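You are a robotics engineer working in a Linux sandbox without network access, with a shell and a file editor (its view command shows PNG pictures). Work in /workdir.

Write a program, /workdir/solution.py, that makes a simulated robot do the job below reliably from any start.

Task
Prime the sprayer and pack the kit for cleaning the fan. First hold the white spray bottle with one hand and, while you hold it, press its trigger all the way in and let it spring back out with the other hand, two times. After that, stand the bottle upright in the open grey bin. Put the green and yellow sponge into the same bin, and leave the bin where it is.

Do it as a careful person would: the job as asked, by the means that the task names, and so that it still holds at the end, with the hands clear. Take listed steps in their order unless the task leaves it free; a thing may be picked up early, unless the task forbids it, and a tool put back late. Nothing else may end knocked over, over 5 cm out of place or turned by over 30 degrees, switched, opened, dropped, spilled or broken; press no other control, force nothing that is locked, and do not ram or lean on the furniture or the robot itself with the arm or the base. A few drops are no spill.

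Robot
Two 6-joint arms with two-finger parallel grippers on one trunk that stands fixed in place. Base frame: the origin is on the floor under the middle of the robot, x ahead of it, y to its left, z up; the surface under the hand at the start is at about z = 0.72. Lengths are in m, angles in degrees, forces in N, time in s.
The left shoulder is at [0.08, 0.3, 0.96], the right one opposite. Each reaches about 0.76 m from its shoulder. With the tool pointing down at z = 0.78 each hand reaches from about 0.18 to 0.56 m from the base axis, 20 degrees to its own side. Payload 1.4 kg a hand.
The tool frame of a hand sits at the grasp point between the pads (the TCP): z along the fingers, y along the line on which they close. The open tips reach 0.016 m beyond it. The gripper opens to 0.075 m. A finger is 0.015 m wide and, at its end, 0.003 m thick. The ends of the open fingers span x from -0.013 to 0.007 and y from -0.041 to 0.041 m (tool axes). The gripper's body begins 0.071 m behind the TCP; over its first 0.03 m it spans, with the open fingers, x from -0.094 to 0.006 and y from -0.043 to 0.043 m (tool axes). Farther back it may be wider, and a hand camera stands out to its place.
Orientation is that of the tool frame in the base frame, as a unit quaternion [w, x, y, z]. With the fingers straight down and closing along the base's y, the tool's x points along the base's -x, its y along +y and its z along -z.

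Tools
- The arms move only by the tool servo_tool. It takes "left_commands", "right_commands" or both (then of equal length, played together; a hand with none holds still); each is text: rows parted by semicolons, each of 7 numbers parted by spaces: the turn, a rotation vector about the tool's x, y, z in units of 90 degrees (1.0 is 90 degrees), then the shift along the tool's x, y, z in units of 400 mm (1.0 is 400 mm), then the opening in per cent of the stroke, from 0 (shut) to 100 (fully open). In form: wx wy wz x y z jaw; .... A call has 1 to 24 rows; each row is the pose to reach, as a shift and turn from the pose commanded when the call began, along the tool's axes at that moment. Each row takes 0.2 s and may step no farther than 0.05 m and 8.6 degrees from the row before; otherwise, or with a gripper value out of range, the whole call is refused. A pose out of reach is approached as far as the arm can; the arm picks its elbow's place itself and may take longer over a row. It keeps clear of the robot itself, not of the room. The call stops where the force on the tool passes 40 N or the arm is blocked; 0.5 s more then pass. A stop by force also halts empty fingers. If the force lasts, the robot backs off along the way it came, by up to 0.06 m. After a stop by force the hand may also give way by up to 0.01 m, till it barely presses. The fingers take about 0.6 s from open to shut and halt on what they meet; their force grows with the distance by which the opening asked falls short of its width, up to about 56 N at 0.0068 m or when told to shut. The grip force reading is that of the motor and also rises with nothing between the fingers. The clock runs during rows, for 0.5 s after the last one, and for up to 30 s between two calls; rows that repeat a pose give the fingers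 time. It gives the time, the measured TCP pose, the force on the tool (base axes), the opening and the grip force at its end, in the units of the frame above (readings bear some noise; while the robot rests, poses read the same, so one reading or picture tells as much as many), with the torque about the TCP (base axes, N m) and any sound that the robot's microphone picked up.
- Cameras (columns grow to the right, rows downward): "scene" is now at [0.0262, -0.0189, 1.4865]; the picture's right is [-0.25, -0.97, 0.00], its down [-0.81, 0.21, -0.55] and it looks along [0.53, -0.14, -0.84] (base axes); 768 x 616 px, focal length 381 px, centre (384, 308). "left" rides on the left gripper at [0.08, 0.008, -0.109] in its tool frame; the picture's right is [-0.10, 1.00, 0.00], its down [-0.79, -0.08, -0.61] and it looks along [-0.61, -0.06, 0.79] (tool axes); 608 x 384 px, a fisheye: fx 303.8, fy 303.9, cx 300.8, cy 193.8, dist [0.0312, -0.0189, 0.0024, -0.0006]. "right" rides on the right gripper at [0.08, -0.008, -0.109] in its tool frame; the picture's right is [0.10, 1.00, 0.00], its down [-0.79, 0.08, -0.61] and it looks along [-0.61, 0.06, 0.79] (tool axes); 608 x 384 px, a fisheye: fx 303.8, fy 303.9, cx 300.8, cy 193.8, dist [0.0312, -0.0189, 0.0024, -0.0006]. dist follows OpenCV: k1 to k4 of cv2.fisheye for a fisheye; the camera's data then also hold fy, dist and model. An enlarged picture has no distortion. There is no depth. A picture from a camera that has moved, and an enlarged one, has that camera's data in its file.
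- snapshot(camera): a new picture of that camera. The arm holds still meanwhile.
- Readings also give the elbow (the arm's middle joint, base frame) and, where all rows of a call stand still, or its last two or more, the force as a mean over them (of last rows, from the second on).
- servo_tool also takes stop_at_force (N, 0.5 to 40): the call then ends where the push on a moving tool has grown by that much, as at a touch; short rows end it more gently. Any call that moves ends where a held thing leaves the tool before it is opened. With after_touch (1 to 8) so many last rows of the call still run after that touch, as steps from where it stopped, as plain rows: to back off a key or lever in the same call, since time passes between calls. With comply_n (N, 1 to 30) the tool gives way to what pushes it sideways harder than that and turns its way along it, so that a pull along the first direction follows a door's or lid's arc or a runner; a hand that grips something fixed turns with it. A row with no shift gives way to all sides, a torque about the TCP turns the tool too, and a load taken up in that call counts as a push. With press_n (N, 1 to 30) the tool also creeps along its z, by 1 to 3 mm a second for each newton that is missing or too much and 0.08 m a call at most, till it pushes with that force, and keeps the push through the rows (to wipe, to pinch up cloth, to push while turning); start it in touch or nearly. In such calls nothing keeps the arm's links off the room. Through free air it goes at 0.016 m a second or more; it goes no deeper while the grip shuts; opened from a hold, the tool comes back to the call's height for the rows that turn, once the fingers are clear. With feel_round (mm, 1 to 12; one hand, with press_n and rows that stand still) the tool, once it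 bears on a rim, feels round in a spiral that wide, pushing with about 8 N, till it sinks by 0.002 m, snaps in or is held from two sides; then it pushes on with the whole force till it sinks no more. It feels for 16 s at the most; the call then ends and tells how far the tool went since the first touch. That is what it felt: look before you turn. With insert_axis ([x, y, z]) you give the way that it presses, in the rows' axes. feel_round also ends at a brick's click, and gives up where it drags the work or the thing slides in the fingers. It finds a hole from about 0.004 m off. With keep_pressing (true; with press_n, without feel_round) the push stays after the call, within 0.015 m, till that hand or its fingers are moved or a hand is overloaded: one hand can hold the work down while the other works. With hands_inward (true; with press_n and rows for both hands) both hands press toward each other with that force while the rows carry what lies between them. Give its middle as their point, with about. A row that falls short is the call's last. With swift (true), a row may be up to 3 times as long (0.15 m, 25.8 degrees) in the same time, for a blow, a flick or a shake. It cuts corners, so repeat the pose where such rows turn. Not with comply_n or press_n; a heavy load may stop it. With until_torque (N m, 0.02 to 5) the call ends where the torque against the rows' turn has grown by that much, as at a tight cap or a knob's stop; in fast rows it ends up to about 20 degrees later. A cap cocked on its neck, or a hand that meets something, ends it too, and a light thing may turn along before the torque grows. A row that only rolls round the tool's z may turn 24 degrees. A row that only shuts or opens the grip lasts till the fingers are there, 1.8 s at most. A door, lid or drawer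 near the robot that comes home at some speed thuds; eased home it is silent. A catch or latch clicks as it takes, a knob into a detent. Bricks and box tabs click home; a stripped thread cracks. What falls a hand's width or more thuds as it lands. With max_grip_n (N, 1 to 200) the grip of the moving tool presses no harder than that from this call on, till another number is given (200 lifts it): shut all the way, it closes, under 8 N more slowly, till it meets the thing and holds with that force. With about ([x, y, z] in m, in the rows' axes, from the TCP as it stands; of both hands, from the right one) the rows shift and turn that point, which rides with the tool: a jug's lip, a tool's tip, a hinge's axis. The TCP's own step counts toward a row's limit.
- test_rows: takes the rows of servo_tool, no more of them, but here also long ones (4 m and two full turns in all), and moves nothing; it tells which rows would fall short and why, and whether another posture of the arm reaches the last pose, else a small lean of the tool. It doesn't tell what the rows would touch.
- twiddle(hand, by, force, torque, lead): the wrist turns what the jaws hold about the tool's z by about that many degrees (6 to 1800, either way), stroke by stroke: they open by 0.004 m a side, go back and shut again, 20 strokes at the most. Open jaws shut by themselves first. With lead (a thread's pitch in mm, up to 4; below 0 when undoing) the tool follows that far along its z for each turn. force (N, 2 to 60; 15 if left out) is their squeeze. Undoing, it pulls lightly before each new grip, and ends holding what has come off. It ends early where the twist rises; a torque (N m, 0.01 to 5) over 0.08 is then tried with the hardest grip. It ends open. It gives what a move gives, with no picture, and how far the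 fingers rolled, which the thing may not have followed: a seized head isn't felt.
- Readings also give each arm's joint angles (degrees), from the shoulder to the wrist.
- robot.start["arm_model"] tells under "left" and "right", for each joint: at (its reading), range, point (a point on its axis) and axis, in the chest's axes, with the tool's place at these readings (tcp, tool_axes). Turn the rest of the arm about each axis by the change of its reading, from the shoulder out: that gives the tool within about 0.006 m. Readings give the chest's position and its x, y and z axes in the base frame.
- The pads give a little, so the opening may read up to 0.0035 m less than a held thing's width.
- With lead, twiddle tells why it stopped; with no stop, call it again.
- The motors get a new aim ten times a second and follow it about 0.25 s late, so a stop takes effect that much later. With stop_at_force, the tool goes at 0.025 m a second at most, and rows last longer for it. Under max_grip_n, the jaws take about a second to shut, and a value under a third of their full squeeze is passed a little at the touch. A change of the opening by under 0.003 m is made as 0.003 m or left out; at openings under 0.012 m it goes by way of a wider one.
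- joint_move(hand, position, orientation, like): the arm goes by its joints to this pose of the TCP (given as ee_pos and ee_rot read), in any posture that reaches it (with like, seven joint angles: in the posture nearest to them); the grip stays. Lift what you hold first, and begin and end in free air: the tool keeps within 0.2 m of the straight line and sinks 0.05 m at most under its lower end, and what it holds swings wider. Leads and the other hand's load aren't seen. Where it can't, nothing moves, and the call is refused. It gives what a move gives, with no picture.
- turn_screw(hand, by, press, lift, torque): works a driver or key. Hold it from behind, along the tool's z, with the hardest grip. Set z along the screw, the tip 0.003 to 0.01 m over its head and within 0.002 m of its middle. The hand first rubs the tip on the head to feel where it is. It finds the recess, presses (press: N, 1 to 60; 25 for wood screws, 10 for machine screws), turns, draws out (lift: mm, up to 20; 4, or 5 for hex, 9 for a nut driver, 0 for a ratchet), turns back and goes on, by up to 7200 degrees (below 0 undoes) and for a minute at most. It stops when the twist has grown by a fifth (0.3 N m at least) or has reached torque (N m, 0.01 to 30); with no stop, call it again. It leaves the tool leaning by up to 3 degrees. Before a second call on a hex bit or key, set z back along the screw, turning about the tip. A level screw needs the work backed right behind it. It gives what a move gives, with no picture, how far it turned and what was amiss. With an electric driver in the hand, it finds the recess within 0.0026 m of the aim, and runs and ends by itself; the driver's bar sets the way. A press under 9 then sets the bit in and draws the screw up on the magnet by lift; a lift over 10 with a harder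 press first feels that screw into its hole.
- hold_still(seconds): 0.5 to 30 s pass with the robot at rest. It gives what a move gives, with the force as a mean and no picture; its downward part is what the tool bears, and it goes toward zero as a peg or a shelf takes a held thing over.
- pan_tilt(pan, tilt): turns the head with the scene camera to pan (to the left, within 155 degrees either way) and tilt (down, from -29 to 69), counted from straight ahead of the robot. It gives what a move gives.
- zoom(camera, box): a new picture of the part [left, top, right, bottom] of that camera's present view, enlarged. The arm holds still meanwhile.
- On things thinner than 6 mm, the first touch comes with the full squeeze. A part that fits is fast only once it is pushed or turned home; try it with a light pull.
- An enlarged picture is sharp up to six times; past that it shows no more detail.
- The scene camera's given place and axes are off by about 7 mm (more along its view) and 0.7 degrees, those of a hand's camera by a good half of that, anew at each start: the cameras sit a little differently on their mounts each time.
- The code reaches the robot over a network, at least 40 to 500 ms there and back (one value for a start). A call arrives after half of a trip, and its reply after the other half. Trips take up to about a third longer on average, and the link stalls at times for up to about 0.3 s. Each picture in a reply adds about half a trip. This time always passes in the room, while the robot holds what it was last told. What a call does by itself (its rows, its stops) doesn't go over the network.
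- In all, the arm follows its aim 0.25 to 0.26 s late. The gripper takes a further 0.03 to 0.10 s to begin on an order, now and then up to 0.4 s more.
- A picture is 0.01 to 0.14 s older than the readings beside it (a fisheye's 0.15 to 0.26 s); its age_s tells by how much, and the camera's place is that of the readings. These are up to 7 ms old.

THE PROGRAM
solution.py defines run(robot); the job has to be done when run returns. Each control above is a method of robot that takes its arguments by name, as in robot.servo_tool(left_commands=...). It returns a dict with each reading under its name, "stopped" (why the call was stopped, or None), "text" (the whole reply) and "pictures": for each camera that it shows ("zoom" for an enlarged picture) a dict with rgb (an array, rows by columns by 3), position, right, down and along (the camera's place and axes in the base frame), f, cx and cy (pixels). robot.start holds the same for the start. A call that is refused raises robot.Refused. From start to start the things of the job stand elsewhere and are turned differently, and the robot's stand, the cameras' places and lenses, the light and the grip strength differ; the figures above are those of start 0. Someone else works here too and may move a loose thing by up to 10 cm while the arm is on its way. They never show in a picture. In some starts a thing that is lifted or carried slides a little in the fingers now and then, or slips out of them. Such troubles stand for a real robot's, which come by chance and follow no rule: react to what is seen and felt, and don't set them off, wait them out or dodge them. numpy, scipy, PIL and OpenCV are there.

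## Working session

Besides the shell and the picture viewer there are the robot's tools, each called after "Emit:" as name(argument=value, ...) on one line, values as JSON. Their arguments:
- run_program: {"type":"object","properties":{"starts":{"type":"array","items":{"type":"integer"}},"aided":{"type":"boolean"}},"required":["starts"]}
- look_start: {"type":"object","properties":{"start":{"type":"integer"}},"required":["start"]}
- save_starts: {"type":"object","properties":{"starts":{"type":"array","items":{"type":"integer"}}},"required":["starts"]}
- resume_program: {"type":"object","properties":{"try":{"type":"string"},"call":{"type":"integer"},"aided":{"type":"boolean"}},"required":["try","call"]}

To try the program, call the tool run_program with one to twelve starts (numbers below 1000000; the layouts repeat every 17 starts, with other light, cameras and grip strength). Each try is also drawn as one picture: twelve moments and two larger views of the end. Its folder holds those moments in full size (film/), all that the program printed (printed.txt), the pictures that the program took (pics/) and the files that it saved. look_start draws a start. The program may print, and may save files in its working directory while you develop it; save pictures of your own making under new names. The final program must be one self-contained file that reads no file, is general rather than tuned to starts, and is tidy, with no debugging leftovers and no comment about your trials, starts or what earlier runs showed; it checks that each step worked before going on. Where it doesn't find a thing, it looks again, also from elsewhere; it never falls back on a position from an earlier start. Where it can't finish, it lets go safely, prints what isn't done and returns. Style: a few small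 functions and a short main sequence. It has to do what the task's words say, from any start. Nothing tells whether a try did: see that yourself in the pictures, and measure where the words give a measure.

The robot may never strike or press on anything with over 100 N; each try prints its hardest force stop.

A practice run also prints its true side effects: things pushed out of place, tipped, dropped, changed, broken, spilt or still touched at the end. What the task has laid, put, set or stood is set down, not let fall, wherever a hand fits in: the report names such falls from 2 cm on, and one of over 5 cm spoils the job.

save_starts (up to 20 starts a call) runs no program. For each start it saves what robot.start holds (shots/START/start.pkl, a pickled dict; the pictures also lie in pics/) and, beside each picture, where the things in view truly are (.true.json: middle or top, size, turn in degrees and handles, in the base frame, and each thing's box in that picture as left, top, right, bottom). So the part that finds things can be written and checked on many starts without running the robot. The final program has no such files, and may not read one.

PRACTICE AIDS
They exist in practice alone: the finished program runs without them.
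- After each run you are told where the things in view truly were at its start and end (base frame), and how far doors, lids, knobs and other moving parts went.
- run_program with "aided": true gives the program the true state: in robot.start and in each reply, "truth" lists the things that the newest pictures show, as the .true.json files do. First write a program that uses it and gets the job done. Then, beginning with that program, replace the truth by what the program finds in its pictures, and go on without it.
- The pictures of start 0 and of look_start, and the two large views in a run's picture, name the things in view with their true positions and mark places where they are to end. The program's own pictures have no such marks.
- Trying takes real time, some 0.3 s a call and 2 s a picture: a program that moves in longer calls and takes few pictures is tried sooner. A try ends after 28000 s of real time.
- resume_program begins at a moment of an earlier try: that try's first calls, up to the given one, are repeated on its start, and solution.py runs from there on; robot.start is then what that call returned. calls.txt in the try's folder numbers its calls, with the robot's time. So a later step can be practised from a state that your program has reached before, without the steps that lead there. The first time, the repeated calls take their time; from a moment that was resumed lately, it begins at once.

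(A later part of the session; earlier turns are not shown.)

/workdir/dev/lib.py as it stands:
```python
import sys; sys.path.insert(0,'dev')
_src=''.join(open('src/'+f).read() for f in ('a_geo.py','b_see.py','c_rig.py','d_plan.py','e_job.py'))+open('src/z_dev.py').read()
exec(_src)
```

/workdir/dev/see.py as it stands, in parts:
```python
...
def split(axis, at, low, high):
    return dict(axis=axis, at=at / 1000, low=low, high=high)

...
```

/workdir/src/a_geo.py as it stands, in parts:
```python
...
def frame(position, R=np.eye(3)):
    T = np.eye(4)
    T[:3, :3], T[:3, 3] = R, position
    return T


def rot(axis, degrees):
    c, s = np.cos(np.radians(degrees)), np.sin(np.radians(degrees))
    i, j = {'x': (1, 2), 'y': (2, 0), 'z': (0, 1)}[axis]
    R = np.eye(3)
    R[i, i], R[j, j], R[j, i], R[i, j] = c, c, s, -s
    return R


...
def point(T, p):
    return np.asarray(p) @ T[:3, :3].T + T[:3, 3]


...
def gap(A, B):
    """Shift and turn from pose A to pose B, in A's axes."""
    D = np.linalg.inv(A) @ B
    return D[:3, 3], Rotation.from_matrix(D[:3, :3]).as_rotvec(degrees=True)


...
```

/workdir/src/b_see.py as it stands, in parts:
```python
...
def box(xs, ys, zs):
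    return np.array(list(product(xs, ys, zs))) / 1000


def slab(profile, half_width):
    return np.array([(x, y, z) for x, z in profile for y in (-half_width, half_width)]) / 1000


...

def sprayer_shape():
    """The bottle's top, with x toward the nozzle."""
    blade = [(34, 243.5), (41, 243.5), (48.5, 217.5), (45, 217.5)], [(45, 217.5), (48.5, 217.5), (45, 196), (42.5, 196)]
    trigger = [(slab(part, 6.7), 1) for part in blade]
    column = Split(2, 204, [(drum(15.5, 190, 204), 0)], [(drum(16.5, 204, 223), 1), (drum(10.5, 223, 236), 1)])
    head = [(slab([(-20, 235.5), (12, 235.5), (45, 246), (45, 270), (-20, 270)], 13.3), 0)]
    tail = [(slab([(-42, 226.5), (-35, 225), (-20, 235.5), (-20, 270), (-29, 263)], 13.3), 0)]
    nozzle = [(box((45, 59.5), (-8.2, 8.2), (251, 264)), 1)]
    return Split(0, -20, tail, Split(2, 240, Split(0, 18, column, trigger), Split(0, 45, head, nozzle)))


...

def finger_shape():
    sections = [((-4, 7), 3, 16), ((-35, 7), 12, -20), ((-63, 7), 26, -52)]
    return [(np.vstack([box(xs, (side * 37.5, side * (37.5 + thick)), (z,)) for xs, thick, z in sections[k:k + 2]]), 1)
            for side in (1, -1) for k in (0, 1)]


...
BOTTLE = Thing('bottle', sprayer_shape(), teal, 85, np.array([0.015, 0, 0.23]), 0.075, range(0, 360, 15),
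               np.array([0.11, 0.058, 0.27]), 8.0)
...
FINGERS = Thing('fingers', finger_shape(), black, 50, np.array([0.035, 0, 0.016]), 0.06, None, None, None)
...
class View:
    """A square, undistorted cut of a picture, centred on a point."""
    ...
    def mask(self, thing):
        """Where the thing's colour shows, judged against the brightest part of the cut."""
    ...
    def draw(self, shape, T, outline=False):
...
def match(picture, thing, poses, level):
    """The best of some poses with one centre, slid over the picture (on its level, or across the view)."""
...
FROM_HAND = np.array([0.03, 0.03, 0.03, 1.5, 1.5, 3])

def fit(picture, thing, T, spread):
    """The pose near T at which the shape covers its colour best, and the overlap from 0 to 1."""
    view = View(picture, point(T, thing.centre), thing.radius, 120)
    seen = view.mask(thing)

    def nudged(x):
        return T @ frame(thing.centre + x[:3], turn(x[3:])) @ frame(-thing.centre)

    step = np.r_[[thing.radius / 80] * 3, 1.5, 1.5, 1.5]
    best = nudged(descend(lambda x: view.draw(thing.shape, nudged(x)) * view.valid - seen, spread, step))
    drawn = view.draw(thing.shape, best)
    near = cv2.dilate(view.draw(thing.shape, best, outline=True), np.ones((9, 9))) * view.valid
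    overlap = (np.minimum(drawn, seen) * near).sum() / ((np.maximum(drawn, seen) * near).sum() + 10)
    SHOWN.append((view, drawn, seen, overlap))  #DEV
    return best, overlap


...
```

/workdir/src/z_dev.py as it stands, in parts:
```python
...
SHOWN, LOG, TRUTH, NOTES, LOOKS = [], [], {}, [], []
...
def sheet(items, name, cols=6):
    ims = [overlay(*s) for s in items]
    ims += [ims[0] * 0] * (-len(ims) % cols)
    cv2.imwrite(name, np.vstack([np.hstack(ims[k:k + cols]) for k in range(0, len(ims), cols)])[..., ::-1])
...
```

View /workdir/tmp/a.png

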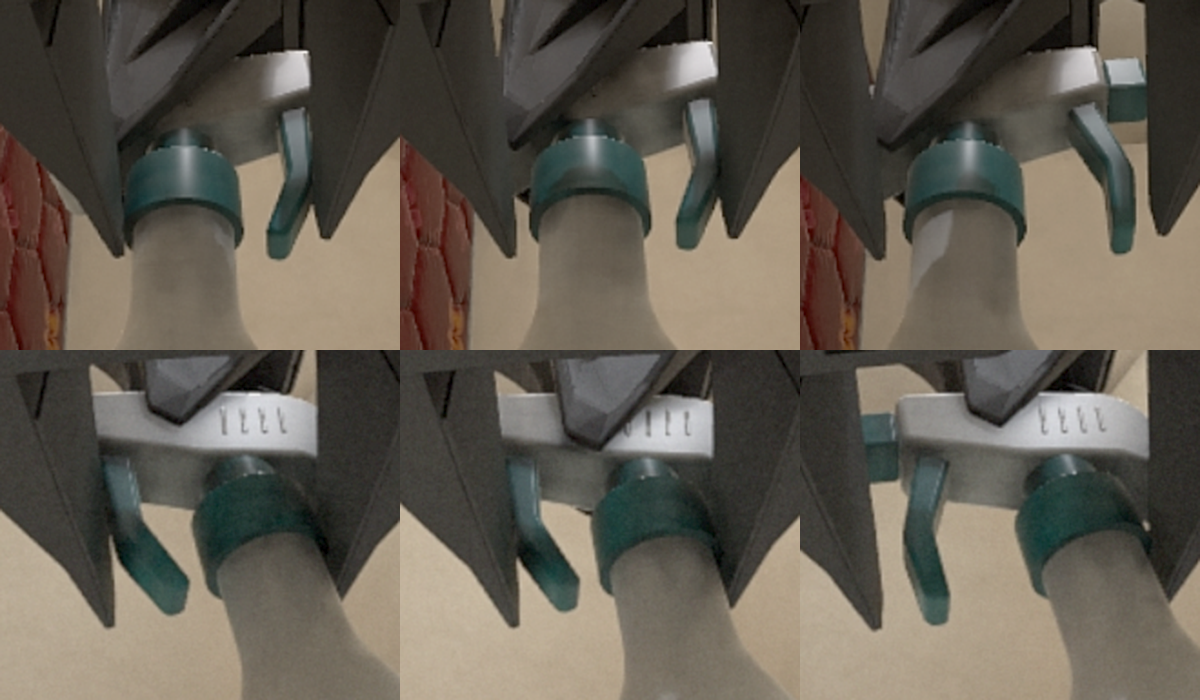

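```bash
cd /workdir && python - <<'E'
import re
p='src/b_see.py'; s=open(p).read()
s=s.replace('''def sprayer_shape():
    """The bottle's top, with x toward the nozzle."""
    blade = [(34, 243.5), (41, 243.5), (48.5, 217.5), (45, 217.5)], [(45, 217.5), (48.5, 217.5), (45, 196), (42.5, 196)]
    trigger = [(slab(part, 6.7), 1) for part in blade]
''','''def sprayer_shape(pull=0):
    """The bottle's top, with x toward the nozzle and the trigger pulled by so many degrees."""
    blade = [(34, 243.5), (41, 243.5), (48.5, 217.5), (45, 217.5)], [(45, 217.5), (48.5, 217.5), (45, 196), (42.5, 196)]
    pivot = np.array([0.038, 0, 0.248])
    trigger = [(point(frame(pivot, rot('y', pull)), slab(part, 6.7) - pivot), 1) for part in blade]
''')
s=s.replace('''def finger_shape():
    sections = [((-4, 7), 3, 16), ((-35, 7), 12, -20), ((-63, 7), 26, -52)]
    return [(np.vstack([box(xs, (side * 37.5, side * (37.5 + thick)), (z,)) for xs, thick, z in sections[k:k + 2]]), 1)
            for side in (1, -1) for k in (0, 1)]
''','''def finger_shape(width=0.075):
    sections, half = [((-4, 7), 3, 16), ((-35, 7), 12, -20), ((-63, 7), 26, -52)], 500 * width
    return [(np.vstack([box(xs, (side * half, side * (half + thick)), (z,)) for xs, thick, z in sections[k:k + 2]]), 1)
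            for side in (1, -1) for k in (0, 1)]


def bulk_shape(thing):
    x, y, z = 1000 * thing.size
    return [(box((-x / 2, x / 2), (-y / 2, y / 2), (0, z)), 1)]
''')
s=s.replace('''def fit(picture, thing, T, spread):
    """The pose near T at which the shape covers its colour best, and the overlap from 0 to 1."""
    view = View(picture, point(T, thing.centre), thing.radius, 120)
    seen = view.mask(thing)
''','''def fit(picture, thing, T, spread, screens=()):
    """The pose near T at which the shape covers its colour best, and the overlap from 0 to 1.

    What lies behind the screens (shapes with their poses) is left out.
    """
    view = View(picture, point(T, thing.centre), thing.radius, 120)
    seen = view.mask(thing)
    for shape, pose in screens:
        view.valid *= 1 - view.draw(shape, pose, outline=True)
    seen *= view.valid
''')
open(p,'w').write(s)
E
cat > dev/t16.py <<'E'
exec(open('dev/lib.py').read())
import json,glob,re
from PIL import Image
def load(f):
    d=json.load(open(f[:-4]+'.json')); d['rgb']=np.array(Image.open(f).convert('RGB')); return d
items=[]
for d in sys.argv[1:]:
    LOGS=pickle.load(open(d+'/log.pkl','rb')); LK=pickle.load(open(d+'/looks.pkl','rb'))
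    mount=[l[7] for l in LK if l[0]=='left'][-1]
    ev=[(float(l.split()[0]),l.split()[1]) for l in open(d+'/notes.txt') if re.match(r' *[\d.]+ (un)?pinch',l)]
    pics=[(load(f),f) for f in sorted(glob.glob(d+'/pics/*_left.png'))]
    last=None
    for t,kind in ev:
        lg=min(LOGS,key=lambda l:abs(l['time_s']-t)); w,x,y,z=lg['left_ee_rot']
        P=frame(lg['left_ee_pos'],Rotation.from_quat([x,y,z,w]).as_matrix())
        cam=point(P,[.08,.008,-.109])
        pic,f=min(pics,key=lambda p:np.linalg.norm(np.array(p[0]['position'])-cam)+ (1 if last and p[1]<=last else 0)+int(p[1][-12:-9])*2e-5)
        last=f
        pic=dict(pic); pic['position']=np.array(pic['position'])+P[:3,:3]@mount
        cands=[l[4] for l in LK if l[0]=='left' and l[1]=='bottle']
        T=min(cands,key=lambda T:np.linalg.norm(point(T,[.0155,0,.203])-P[:3,3]))
        T=match(pic,BOTTLE,[T],False)[1]
        res=[]
        for a in (0,5,10,15,20,25):
            th=BOTTLE._replace(shape=sprayer_shape(a))
            S,o=fit(pic,th,T,FROM_HAND,[(finger_shape(lg['left_width']),P)]); res.append((o,a,S,SHOWN[-1]))
        o,a,S,sh=max(res,key=lambda r:r[0]); items.append(sh)
        print(d[-7:],f[-12:-9],kind,lg['left_width'],a,np.array([r[0] for r in res]).round(2),(1000*point(np.linalg.inv(S),P[:3,3])).round())
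sheet(items[:24],'tmp/a.png')
E
python dev/t16.py runs/021_start[0-5]
```

```text
_start0 109 pinch 0.0528 20 [0.58 0.6  0.56 0.61 0.66 0.66] [ 12.  10. 205.]
_start0 113 pinch 0.0528 20 [0.58 0.6  0.55 0.6  0.65 0.65] [ 12.  11. 204.]
_start0 118 unpinch 0.0748 0 [0.68 0.66 0.62 0.57 0.5  0.51] [ 23.  14. 205.]
_start0 140 pinch 0.0528 0 [0.02 0.   0.   0.   0.   0.  ] [-17.  37. 228.]
_start0 146 pinch 0.0528 0 [0. 0. 0. 0. 0. 0.] [-53.  29. 216.]
_start0 148 unpinch 0.0748 0 [0. 0. 0. 0. 0. 0.] [ 42.  58. 254.]
_start1 066 pinch 0.0534 20 [0.59 0.6  0.52 0.6  0.66 0.65] [ 12. -17. 200.]
_start1 068 pinch 0.0534 20 [0.59 0.6  0.52 0.6  0.65 0.65] [ 12. -18. 199.]
_start1 070 unpinch 0.075 0 [0.7  0.69 0.64 0.57 0.51 0.5 ] [ 16. -19. 198.]
_start1 073 pinch 0.0576 20 [0.58 0.59 0.53 0.58 0.63 0.62] [ 10. -18. 195.]
_start1 075 pinch 0.0576 20 [0.59 0.59 0.58 0.57 0.63 0.62] [ 10. -18. 196.]
_start1 077 unpinch 0.0746 0 [0.7  0.68 0.63 0.57 0.51 0.49] [ 15. -17. 198.]
_start1 128 pinch 0.0536 20 [0.59 0.61 0.54 0.61 0.67 0.66] [ 12. -18. 201.]
_start1 130 pinch 0.0536 0 [0.68 0.67 0.64 0.59 0.56 0.54] [ 13. -16. 200.]
_start1 130 unpinch 0.0745 0 [0.71 0.69 0.64 0.58 0.51 0.5 ] [ 17. -19. 200.]
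_start2 070 pinch 0.0495 20 [0.65 0.65 0.64 0.69 0.73 0.68] [  8. -27. 193.]
_start2 073 pinch 0.0495 20 [0.65 0.66 0.64 0.69 0.74 0.69] [  8. -27. 193.]
_start2 075 unpinch 0.0744 0 [0.84 0.8  0.74 0.65 0.63 0.61] [ 18. -27. 194.]
_start2 078 pinch 0.0489 20 [0.7  0.71 0.69 0.72 0.75 0.72] [  8. -23. 194.]
_start2 080 pinch 0.0489 20 [0.7  0.7  0.68 0.72 0.75 0.72] [  8. -24. 194.]
_start2 082 unpinch 0.075 0 [0.82 0.8  0.74 0.65 0.62 0.6 ] [ 18. -25. 193.]
_start3 119 pinch 0.0529 20 [0.75 0.76 0.62 0.73 0.78 0.76] [ 14.  11. 204.]
_start3 126 pinch 0.0529 0 [0.77 0.77 0.63 0.71 0.76 0.75] [ 13.  11. 204.]
_start3 128 unpinch 0.0748 0 [0.81 0.79 0.75 0.68 0.59 0.62] [ 23.  12. 205.]
_start3 117 pinch 0.0527 20 [0.76 0.77 0.62 0.72 0.77 0.76] [ 13.  10. 205.]
_start3 119 pinch 0.0527 20 [0.75 0.76 0.62 0.72 0.78 0.76] [ 14.  11. 204.]
_start3 121 unpinch 0.0746 0 [0.81 0.79 0.76 0.68 0.58 0.62] [ 23.  13. 204.]
_start4 109 pinch 0.0565 15 [0.42 0.52 0.57 0.61 0.6  0.58] [ 22.  16. 198.]
_start4 111 pinch 0.0565 0 [0.59 0.57 0.53 0.49 0.43 0.42] [ 21.  15. 200.]
_start4 158 unpinch 0.0745 0 [0.63 0.6  0.57 0.5  0.44 0.46] [ 23.  19. 197.]
_start4 162 pinch 0.0542 15 [0.42 0.46 0.55 0.58 0.57 0.55] [ 20.  19. 195.]
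_start4 164 pinch 0.0542 0 [0.58 0.57 0.53 0.5  0.47 0.4 ] [ 22.  13. 201.]
_start4 158 unpinch 0.075 0 [0.63 0.61 0.57 0.5  0.44 0.47] [ 24.  14. 200.]
_start4 162 pinch 0.054 20 [0.43 0.45 0.55 0.58 0.58 0.55] [ 16.  16. 197.]
_start4 164 pinch 0.054 0 [0.58 0.57 0.53 0.51 0.46 0.41] [ 22.  13. 200.]
_start4 158 unpinch 0.075 0 [0.62 0.61 0.57 0.5  0.44 0.46] [ 24.  14. 200.]
_start5 138 pinch 0.0524 20 [0.7  0.7  0.63 0.72 0.77 0.74] [ 11. -20. 201.]
_start5 140 pinch 0.0524 20 [0.7  0.7  0.64 0.71 0.77 0.74] [ 11. -21. 201.]
_start5 142 unpinch 0.075 0 [0.84 0.82 0.76 0.67 0.62 0.62] [ 21. -21. 201.]
_start5 144 pinch 0.0521 20 [0.68 0.68 0.63 0.71 0.75 0.72] [ 11. -19. 200.]
_start5 147 pinch 0.0521 20 [0.69 0.7  0.63 0.71 0.76 0.72] [ 11. -19. 200.]
_start5 149 unpinch 0.075 0 [0.82 0.8  0.74 0.65 0.61 0.61] [ 20. -22. 199.]
```

View /workdir/tmp/a.png

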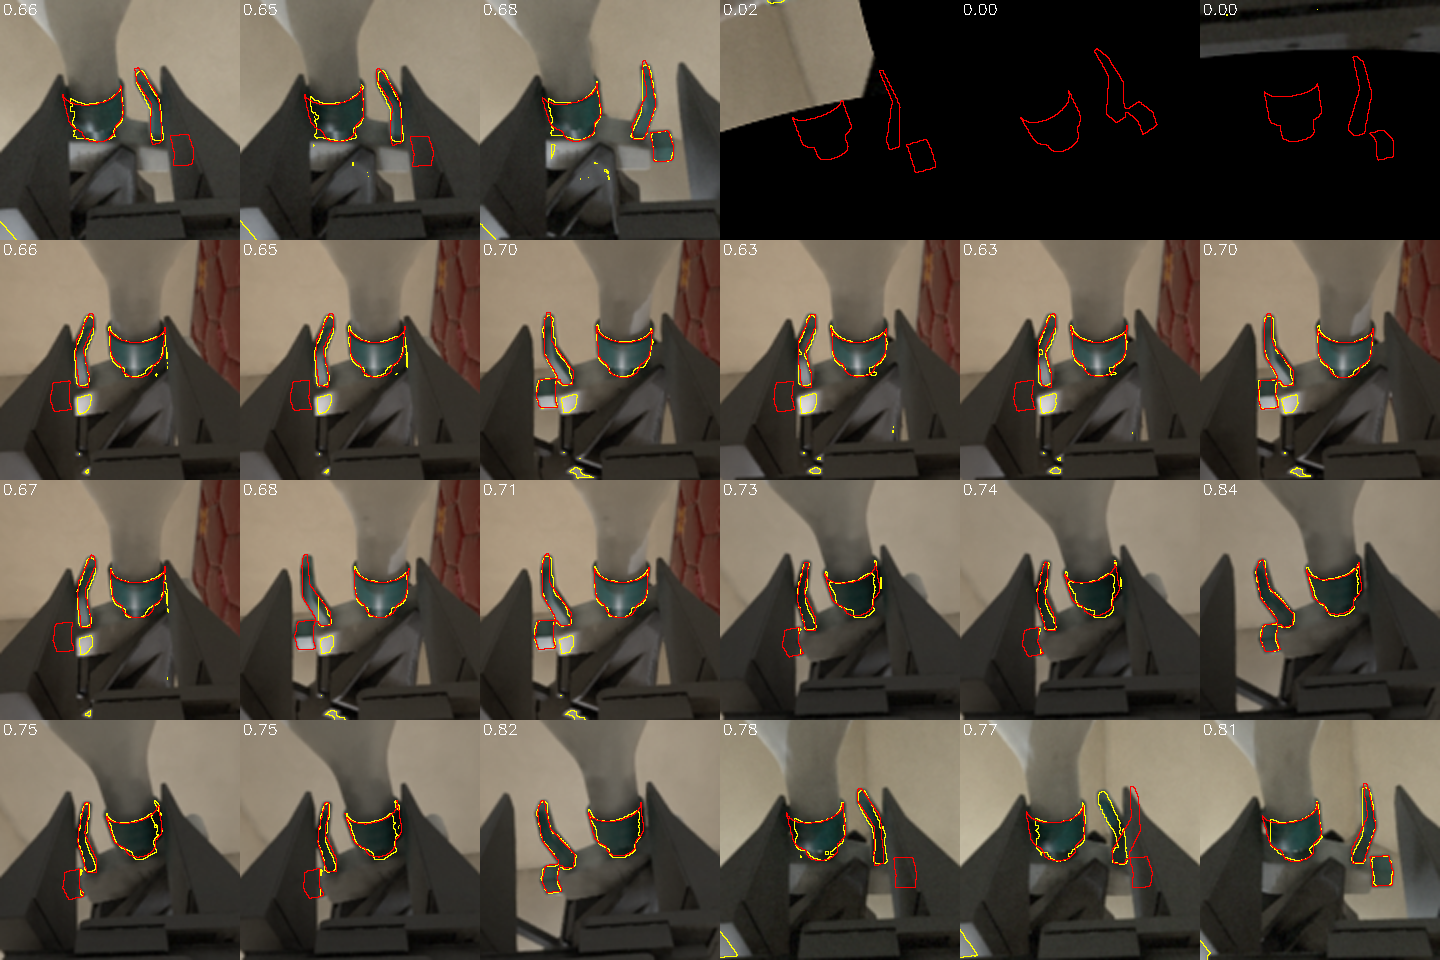

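```bash
cd /workdir && cat > dev/t17.py <<'E'
exec(open('dev/lib.py').read())
items=[]
for d in sys.argv[1:]:
    LK=pickle.load(open(d+'/looks.pkl','rb'))
    for hand,name,pic,T,seen,tr,P,mount in LK:
        if hand=='left' and name=='bottle' and abs(P[2,2])<0.25:
            S,o=fit(pic,BOTTLE,match(pic,BOTTLE,[T],False)[1],FROM_HAND); items.append(SHOWN[-1])
            S2,o2=fit(pic,BOTTLE,S,np.array([.03,.03,.03,5,5,5])); 
            print(d[-7:],'%.2f'%o,(1000*point(np.linalg.inv(S),P[:3,3])).round(),gap(T,S)[1].round(),'%.2f'%o2,(1000*point(np.linalg.inv(S2),P[:3,3])).round(),gap(T,S2)[1].round(), (1000*mount).round(1))
sheet(items[:18],'tmp/a.png')
E
python dev/t17.py runs/021_start[0-5]; awk '$1>85 && $1<104' runs/021_start2/notes.txt | cut -c1-140
```

```text
_start0 0.87 [ 30. 114. 195.] [-2.  3.  0.] 0.87 [ 32. 115. 198.] [-4.  4.  1.] [ 4.5 -1.9  2. ]
_start0 0.88 [ 18.  68. 215.] [-3.  2. -2.] 0.89 [ 15.  69. 218.] [-6.  2. -4.] [ 4.5 -1.9  2. ]
_start1 0.84 [   6. -123.  195.] [0. 1. 0.] 0.86 [   7. -123.  196.] [ 1.  2. -0.] [0. 0. 0.]
_start1 0.79 [ 16. -70. 204.] [0. 2. 1.] 0.80 [ 16. -71. 204.] [1. 3. 0.] [0. 0. 0.]
_start1 0.86 [   3. -125.  196.] [0. 1. 0.] 0.88 [   4. -125.  197.] [1. 2. 0.] [0. 0. 0.]
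_start1 0.82 [ 14. -69. 207.] [1. 2. 0.] 0.82 [ 13. -69. 207.] [2. 2. 1.] [0. 0. 0.]
_start2 0.88 [  14. -116.  196.] [ 3. -5. -3.] 0.91 [   8. -116.  201.] [ 5. -7. -0.] [10.3  5.   0.5]
_start2 0.89 [ 12. -72. 206.] [ 2. -6.  0.] 0.91 [  8. -72. 208.] [ 4. -7.  3.] [10.3  5.   0.5]
_start3 0.85 [ 31. 118. 211.] [-3.  1.  1.] 0.85 [ 31. 120. 219.] [-7.  2.  1.] [ 2.2  0.6 -4.1]
_start3 0.85 [  8.  74. 207.] [-3. -0. -1.] 0.86 [  5.  76. 210.] [-6. -0. -3.] [ 2.2  0.6 -4.1]
_start4 0.85 [ 21. 110. 215.] [-0. 11. -8.] 0.88 [ 18. 113. 223.] [ -5.  13. -10.] [-0.   0.4  0.9]
_start4 0.83 [ 14.  73. 212.] [-3.  8. -2.] 0.84 [ 12.  75. 216.] [-7. 10. -4.] [-0.   0.4  0.9]
_start4 0.88 [ 18. 111. 204.] [-0.  6. -7.] 0.89 [ 16. 113. 207.] [-2.  7. -9.] [-0.   0.4  0.9]
_start4 0.87 [ 15.  72. 212.] [-2.  5. -1.] 0.88 [ 14.  74. 215.] [-5.  6. -2.] [-0.   0.4  0.9]
_start5 0.87 [   7. -120.  197.] [ 4. -2. -2.] 0.91 [  -0. -123.  207.] [10. -3.  1.] [-2.9  1.9  6.1]
_start5 0.88 [ 15. -70. 216.] [ 5. -2.  0.] 0.91 [ 11. -71. 220.] [ 8. -2.  3.] [-2.9  1.9  6.1]
 87.9 sight left bottle [ 3. -7. 17.] [ 3.1 -5.3 -2.9] 0.88 vs truth [ 6. -1. 14.] -2
 90.2 sight left bottle [-1.  0.  0.] [ 2.5 -5.6  0.4] 0.89 vs truth [ 5. -1. 15.] -2
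 99.2 close left [0.454 0.04  0.952] err [ 1. -1. -3.] lead 12 w 0.0747 0.0
102.6 pinch left [0.455 0.046 0.95 ] err [ 2.  5. -5.] lead 11 w 0.0495 23.7
102.6 holder right [0.474 0.061 0.991] err [11. -3.  1.] lead 57 w 0.024 50.9
102.6       truth bottle [0.479, 0.052, 0.876] [0.739, 1.013] tilt 5 yaw -93 trig 20.0
```

View /workdir/tmp/a.png

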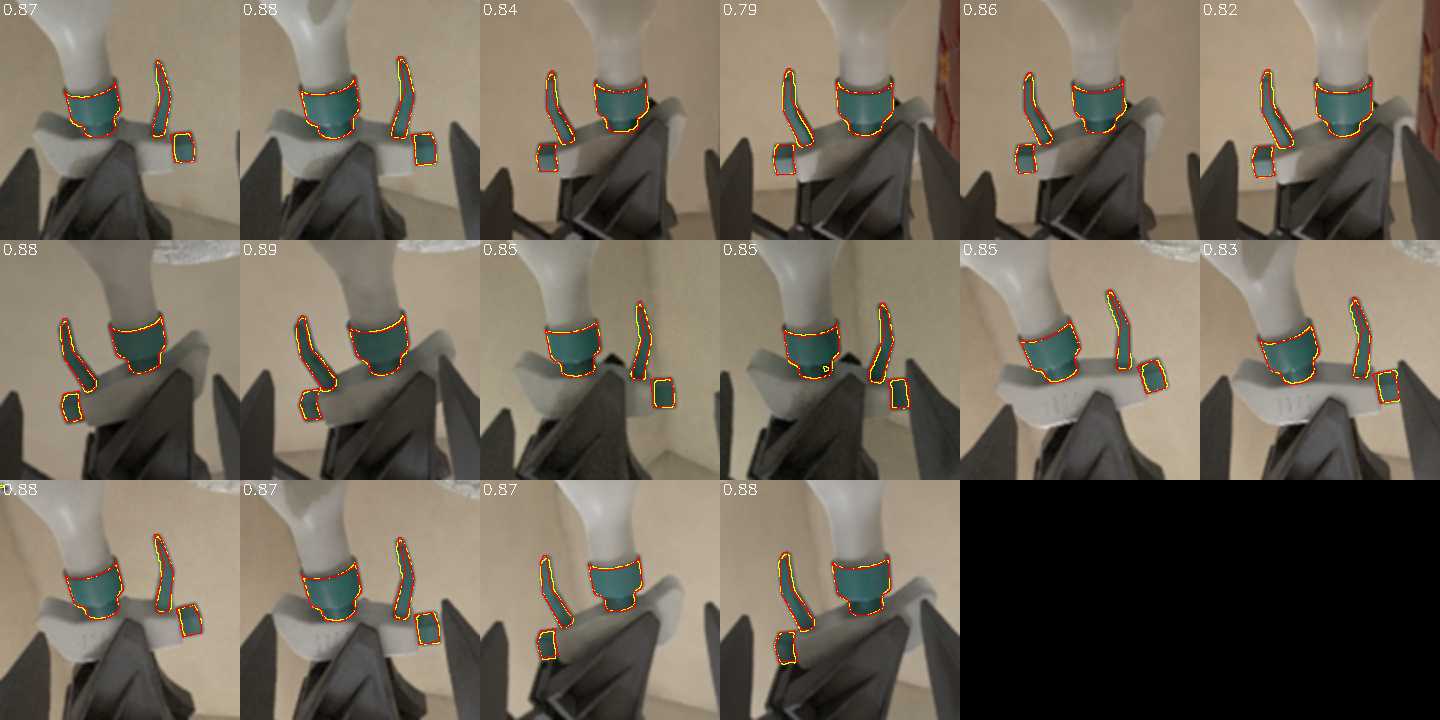

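```bash
cd /workdir && cat > dev/t18.py <<'E'
exec(open('dev/lib.py').read())
import re
for d in sys.argv[1:]:
    L=pickle.load(open(d+'/log.pkl','rb'))
    t0=[float(l.split()[0]) for l in open(d+'/notes.txt') if 'prime at' in l][0]
    t1=[float(l.split()[0]) for l in open(d+'/notes.txt') if 'unpinch' in l][0]
    print(d,[l.strip() for l in open(d+'/notes.txt') if 'mount' in l or 'prime at' in l][:3])
    R0=None
    for l in L:
        if t0-0.1<l['time_s']<t1+0.1:
            if R0 is None: R0=np.array(l['right_ee_pos'])
            w,x,y,z=l['left_ee_rot']; Rl=Rotation.from_quat([x,y,z,w]).as_matrix()
            if l['time_s']>t1-16: print('  %.1f'%l['time_s'],'left',np.array(l['left_ee_pos']),'w',l['left_width'],'holder moved (left tool axes)',(1000*Rl.T@(l['right_ee_pos']-R0)).round(),'F',Rl.T@l['left_wrist_force'])
E
python dev/t18.py runs/021_start[1245]
```

```text
runs/021_start1 ['4.9 mount left [-10.6   1.   14.3] 0.77', '9.9 mount right [-2.4  1.8 -6.1] 0.93', '73.2 prime at [0.466 0.054 0.75 ] -89 [-50.  25. 134. -70.  50.   2.]']
  78.8 left [0.354 0.034 1.013] w 0.0747 holder moved (left tool axes) [ 1. -0.  0.] F [-3.589  0.833  0.254]
  80.0 left [0.354 0.032 0.953] w 0.0747 holder moved (left tool axes) [ 1. -0.  0.] F [-2.405 -0.176 -0.272]
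  82.0 left [0.404 0.023 0.963] w 0.0747 holder moved (left tool axes) [ 1. -0.  0.] F [ 2.401  1.222 -1.683]
  83.5 left [0.422 0.024 0.966] w 0.0747 holder moved (left tool axes) [ 1. -0.  0.] F [ 0.37   2.921 -3.3  ]
  84.5 left [0.424 0.023 0.96 ] w 0.0747 holder moved (left tool axes) [ 1. -1.  0.] F [-1.289  4.107 -3.274]
  86.1 left [0.462 0.023 0.962] w 0.0747 holder moved (left tool axes) [-0. -1.  7.] F [-2.759  4.164 -6.269]
  89.5 left [0.464 0.026 0.959] w 0.0534 holder moved (left tool axes) [-1. -2.  9.] F [-1.085  3.261 -3.564]
  91.7 left [0.464 0.026 0.959] w 0.0534 holder moved (left tool axes) [-1. -2.  9.] F [-1.087  2.744 -3.186]
  93.9 left [0.462 0.023 0.96 ] w 0.075 holder moved (left tool axes) [ 0. -1.  6.] F [-0.701  0.106 -0.397]
runs/021_start2 ['5.0 mount left [-10.3  -5.   -0.5] 0.87', '10.9 mount right [ 1.5 -0.8 -5.1] 0.94', '80.5 prime at [0.455 0.062 0.735] -90 [-48.  24. 137. -69.  48.  -2.]']
  92.4 left [0.41  0.044 0.957] w 0.0747 holder moved (left tool axes) [-0. -1. -1.] F [-1.626  1.981 -2.003]
  93.7 left [0.413 0.042 0.953] w 0.0747 holder moved (left tool axes) [-1. -1. -1.] F [-1.193  2.314 -1.82 ]
  95.5 left [0.449 0.039 0.952] w 0.0747 holder moved (left tool axes) [-4.  1. 10.] F [-0.655  1.527 -5.981]
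  96.7 left [0.453 0.04  0.951] w 0.0747 holder moved (left tool axes) [-5.  2. 12.] F [-1.281  0.652 -4.944]
  97.9 left [0.453 0.04  0.951] w 0.0747 holder moved (left tool axes) [-5.  2. 13.] F [ 1.202 -2.581 -2.95 ]
  99.2 left [0.454 0.04  0.952] w 0.0747 holder moved (left tool axes) [-5.  2. 13.] F [-0.08   0.07  -2.308]
  102.6 left [0.455 0.046 0.95 ] w 0.0495 holder moved (left tool axes) [-4. -1. 13.] F [ 0.195 -1.392 -2.143]
  105.4 left [0.455 0.046 0.95 ] w 0.0495 holder moved (left tool axes) [-4. -1. 13.] F [-0.015 -1.567 -1.742]
  107.7 left [0.454 0.04  0.95 ] w 0.0744 holder moved (left tool axes) [-5.  2. 12.] F [ 2.181 -2.21  -1.026]
runs/021_start4 ['5.3 mount left [ 0.  -0.4 -0.9] 0.90', '10.3 mount right [ 1.5 -1.1 -4.8] 0.93', '137.0 prime at [ 0.533 -0.021  0.772] 75 [-41.  29. 120. -61.  26.   2.]']
  142.7 left [0.425 0.019 1.018] w 0.075 holder moved (left tool axes) [ 0. -0.  0.] F [-3.19   0.185  0.359]
  143.7 left [0.425 0.018 0.978] w 0.075 holder moved (left tool axes) [ 0. -0.  0.] F [-1.754 -1.305  1.743]
  145.6 left [ 0.458 -0.001  0.976] w 0.075 holder moved (left tool axes) [ 1. -0.  0.] F [-0.238  1.232 -4.907]
  147.2 left [ 0.477 -0.007  0.975] w 0.075 holder moved (left tool axes) [ 1. -0.  0.] F [1.103 0.05  0.302]
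  148.3 left [ 0.479 -0.006  0.972] w 0.075 holder moved (left tool axes) [ 1. -0.  0.] F [-1.507  0.19  -3.44 ]
  149.9 left [ 0.513 -0.025  0.97 ] w 0.075 holder moved (left tool axes) [ 0. -0.  2.] F [-1.67  -0.025 -6.805]
  152.7 left [ 0.513 -0.028  0.969] w 0.0565 holder moved (left tool axes) [-1.  1.  2.] F [-0.28  -0.443 -3.261]
  154.9 left [ 0.513 -0.028  0.969] w 0.0565 holder moved (left tool axes) [-1.  2.  2.] F [ 0.815  0.232 -3.935]
  156.8 left [ 0.515 -0.024  0.969] w 0.0745 holder moved (left tool axes) [-1.  0.  2.] F [-0.286 -0.399 -1.926]
runs/021_start5 ['4.8 mount left [ 2.9 -1.9 -6.1] 0.94', '9.8 mount right [-3.3  0.2  2. ] 0.94', '141.2 prime at [ 0.608 -0.005  0.756] -120 [-31.  39. 105. -53.   1.   0.]']
  146.7 left [0.506 0.035 1.004] w 0.075 holder moved (left tool axes) [ 0. -0.  0.] F [-2.796  0.313 -3.873]
  147.7 left [0.507 0.035 0.964] w 0.075 holder moved (left tool axes) [ 1. -0. -0.] F [-2.003 -0.698  0.174]
  149.4 left [0.543 0.006 0.983] w 0.075 holder moved (left tool axes) [ 1. -0. -0.] F [-0.128  0.847 -4.303]
  150.9 left [ 0.559 -0.003  0.98 ] w 0.075 holder moved (left tool axes) [ 1. -0. -0.] F [-0.942 -0.347 -5.081]
  151.9 left [ 0.558 -0.004  0.976] w 0.075 holder moved (left tool axes) [ 1. -0. -0.] F [-0.98  -0.857 -4.548]
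  153.5 left [ 0.591 -0.025  0.974] w 0.075 holder moved (left tool axes) [-1. -1.  8.] F [-0.841  0.543 -6.626]
  156.7 left [ 0.594 -0.022  0.972] w 0.0524 holder moved (left tool axes) [ 0. -2.  7.] F [-0.056 -0.68  -4.161]
  158.8 left [ 0.594 -0.022  0.972] w 0.0524 holder moved (left tool axes) [ 0. -2.  7.] F [-0.838  0.461 -4.048]
  160.8 left [ 0.591 -0.027  0.973] w 0.075 holder moved (left tool axes) [-0. -1.  6.] F [-0.733 -0.662 -5.516]
```

```bash
cd /workdir && cat > dev/t19.py <<'E'
exec(open('dev/lib.py').read())
items=[]
for d in sys.argv[1:]:
    LK=pickle.load(open(d+'/looks.pkl','rb'))
    for H in ('left','right'):
      out=''
      for hand,name,pic,T,seen,tr,P,mount in [l for l in LK if l[0]==H][:7]:
        pic=dict(pic); pic['position']=pic['position']-P[:3,:3]@mount
        S,o=fit(pic,FINGERS,P,np.array([.004,.004,.004,0,0,0]))
        if name=='fingers': items.append(SHOWN[-1])
        out+=' %s %.2f'%(str((1000*gap(P,S)[0]).round().astype(int)).replace('  ',' '),o)
      print(d[-7:],H[0],out)
sheet(items[:12],'tmp/a.png')
E
python dev/t19.py runs/021_start[0-5]
```

```text
_start0 l  [-4 2 -2] 0.85 [-4 2 -5] 0.94 [-4 1 -5] 0.94 [-5 1 -4] 0.94 [-5 1 -4] 0.94 [-5 1 -4] 0.94 [-5 1 -5] 0.94
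_start0 r  [-5 1 0] 0.93 [-6 1 4] 0.86 [-4 2 1] 0.90 [-3 0 1] 0.80 [-4 1 0] 0.89
_start1 l  [-11  1 14] 0.77 [-6 -2 -2] 0.94 [-6 -2 -2] 0.94 [-6 -1 0] 0.82 [-13 -13 40] 0.62 [-6 -1 1] 0.81 [-14 -8 28] 0.60
_start1 r  [-2 2 -6] 0.93 [-4 4 1] 0.86 [-2 3 -5] 0.89 [-3 5 -2] 0.89 [-3 4 -2] 0.87 [ 4 15 39] 0.59 [-4 12 30] 0.63
_start2 l  [-10 -5 -1] 0.87 [-10 -5  0] 0.94 [-10 -5  0] 0.93 [-11 -11 17] 0.57 [-16 -14 29] 0.64
_start2 r  [ 2 -1 -5] 0.94 [ 2 -1 -5] 0.95 [ 2 -2 -6] 0.95 [ 2 -2 7] 0.73 [0 0 6] 0.76 [ 1 -1 -5] 0.94 [ 1 -1 -6] 0.95
_start3 l  [-2 -1 4] 0.82 [ 0 -3 -3] 0.89 [-1 -3 -2] 0.88 [35 1 55] 0.63 [38 3 53] 0.61 [-1 -3 -2] 0.87 [-2 -3 -1] 0.89
_start3 r  [ 0 -3 1] 0.91 [ 0 -3 0] 0.93 [ 0 -4 2] 0.89 [ 0 -4 0] 0.93 [ 0 -4 2] 0.88 [-11  6 36] 0.71 [-15  7 34] 0.71
_start4 l  [ 0 0 -1] 0.90 [ 0 -1 0] 0.95 [ 0 -1 -1] 0.95 [ 0 -1 0] 0.94 [-1 -1 1] 0.89 [-1 -1 0] 0.94 [-1 -1 1] 0.91
_start4 r  [ 2 -1 -5] 0.93 [ 2 -1 -5] 0.95 [ 1 -1 -4] 0.92 [ 1 -1 -5] 0.95 [ 1 -1 -4] 0.89 [ 0 -1 -4] 0.95 [ 1 -1 -4] 0.91
_start5 l  [ 3 -2 -6] 0.94 [ 2 -2 -6] 0.95 [ 2 -2 -6] 0.95 [ 3 -2 -4] 0.90 [ 3 -3 -3] 0.89 [ 3 -2 -4] 0.90 [ 2 -3 -2] 0.90
_start5 r  [-3 0 2] 0.94 [-4 -1 3] 0.93 [-4 0 3] 0.93 [-4 0 3] 0.94 [-4 0 2] 0.94
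```

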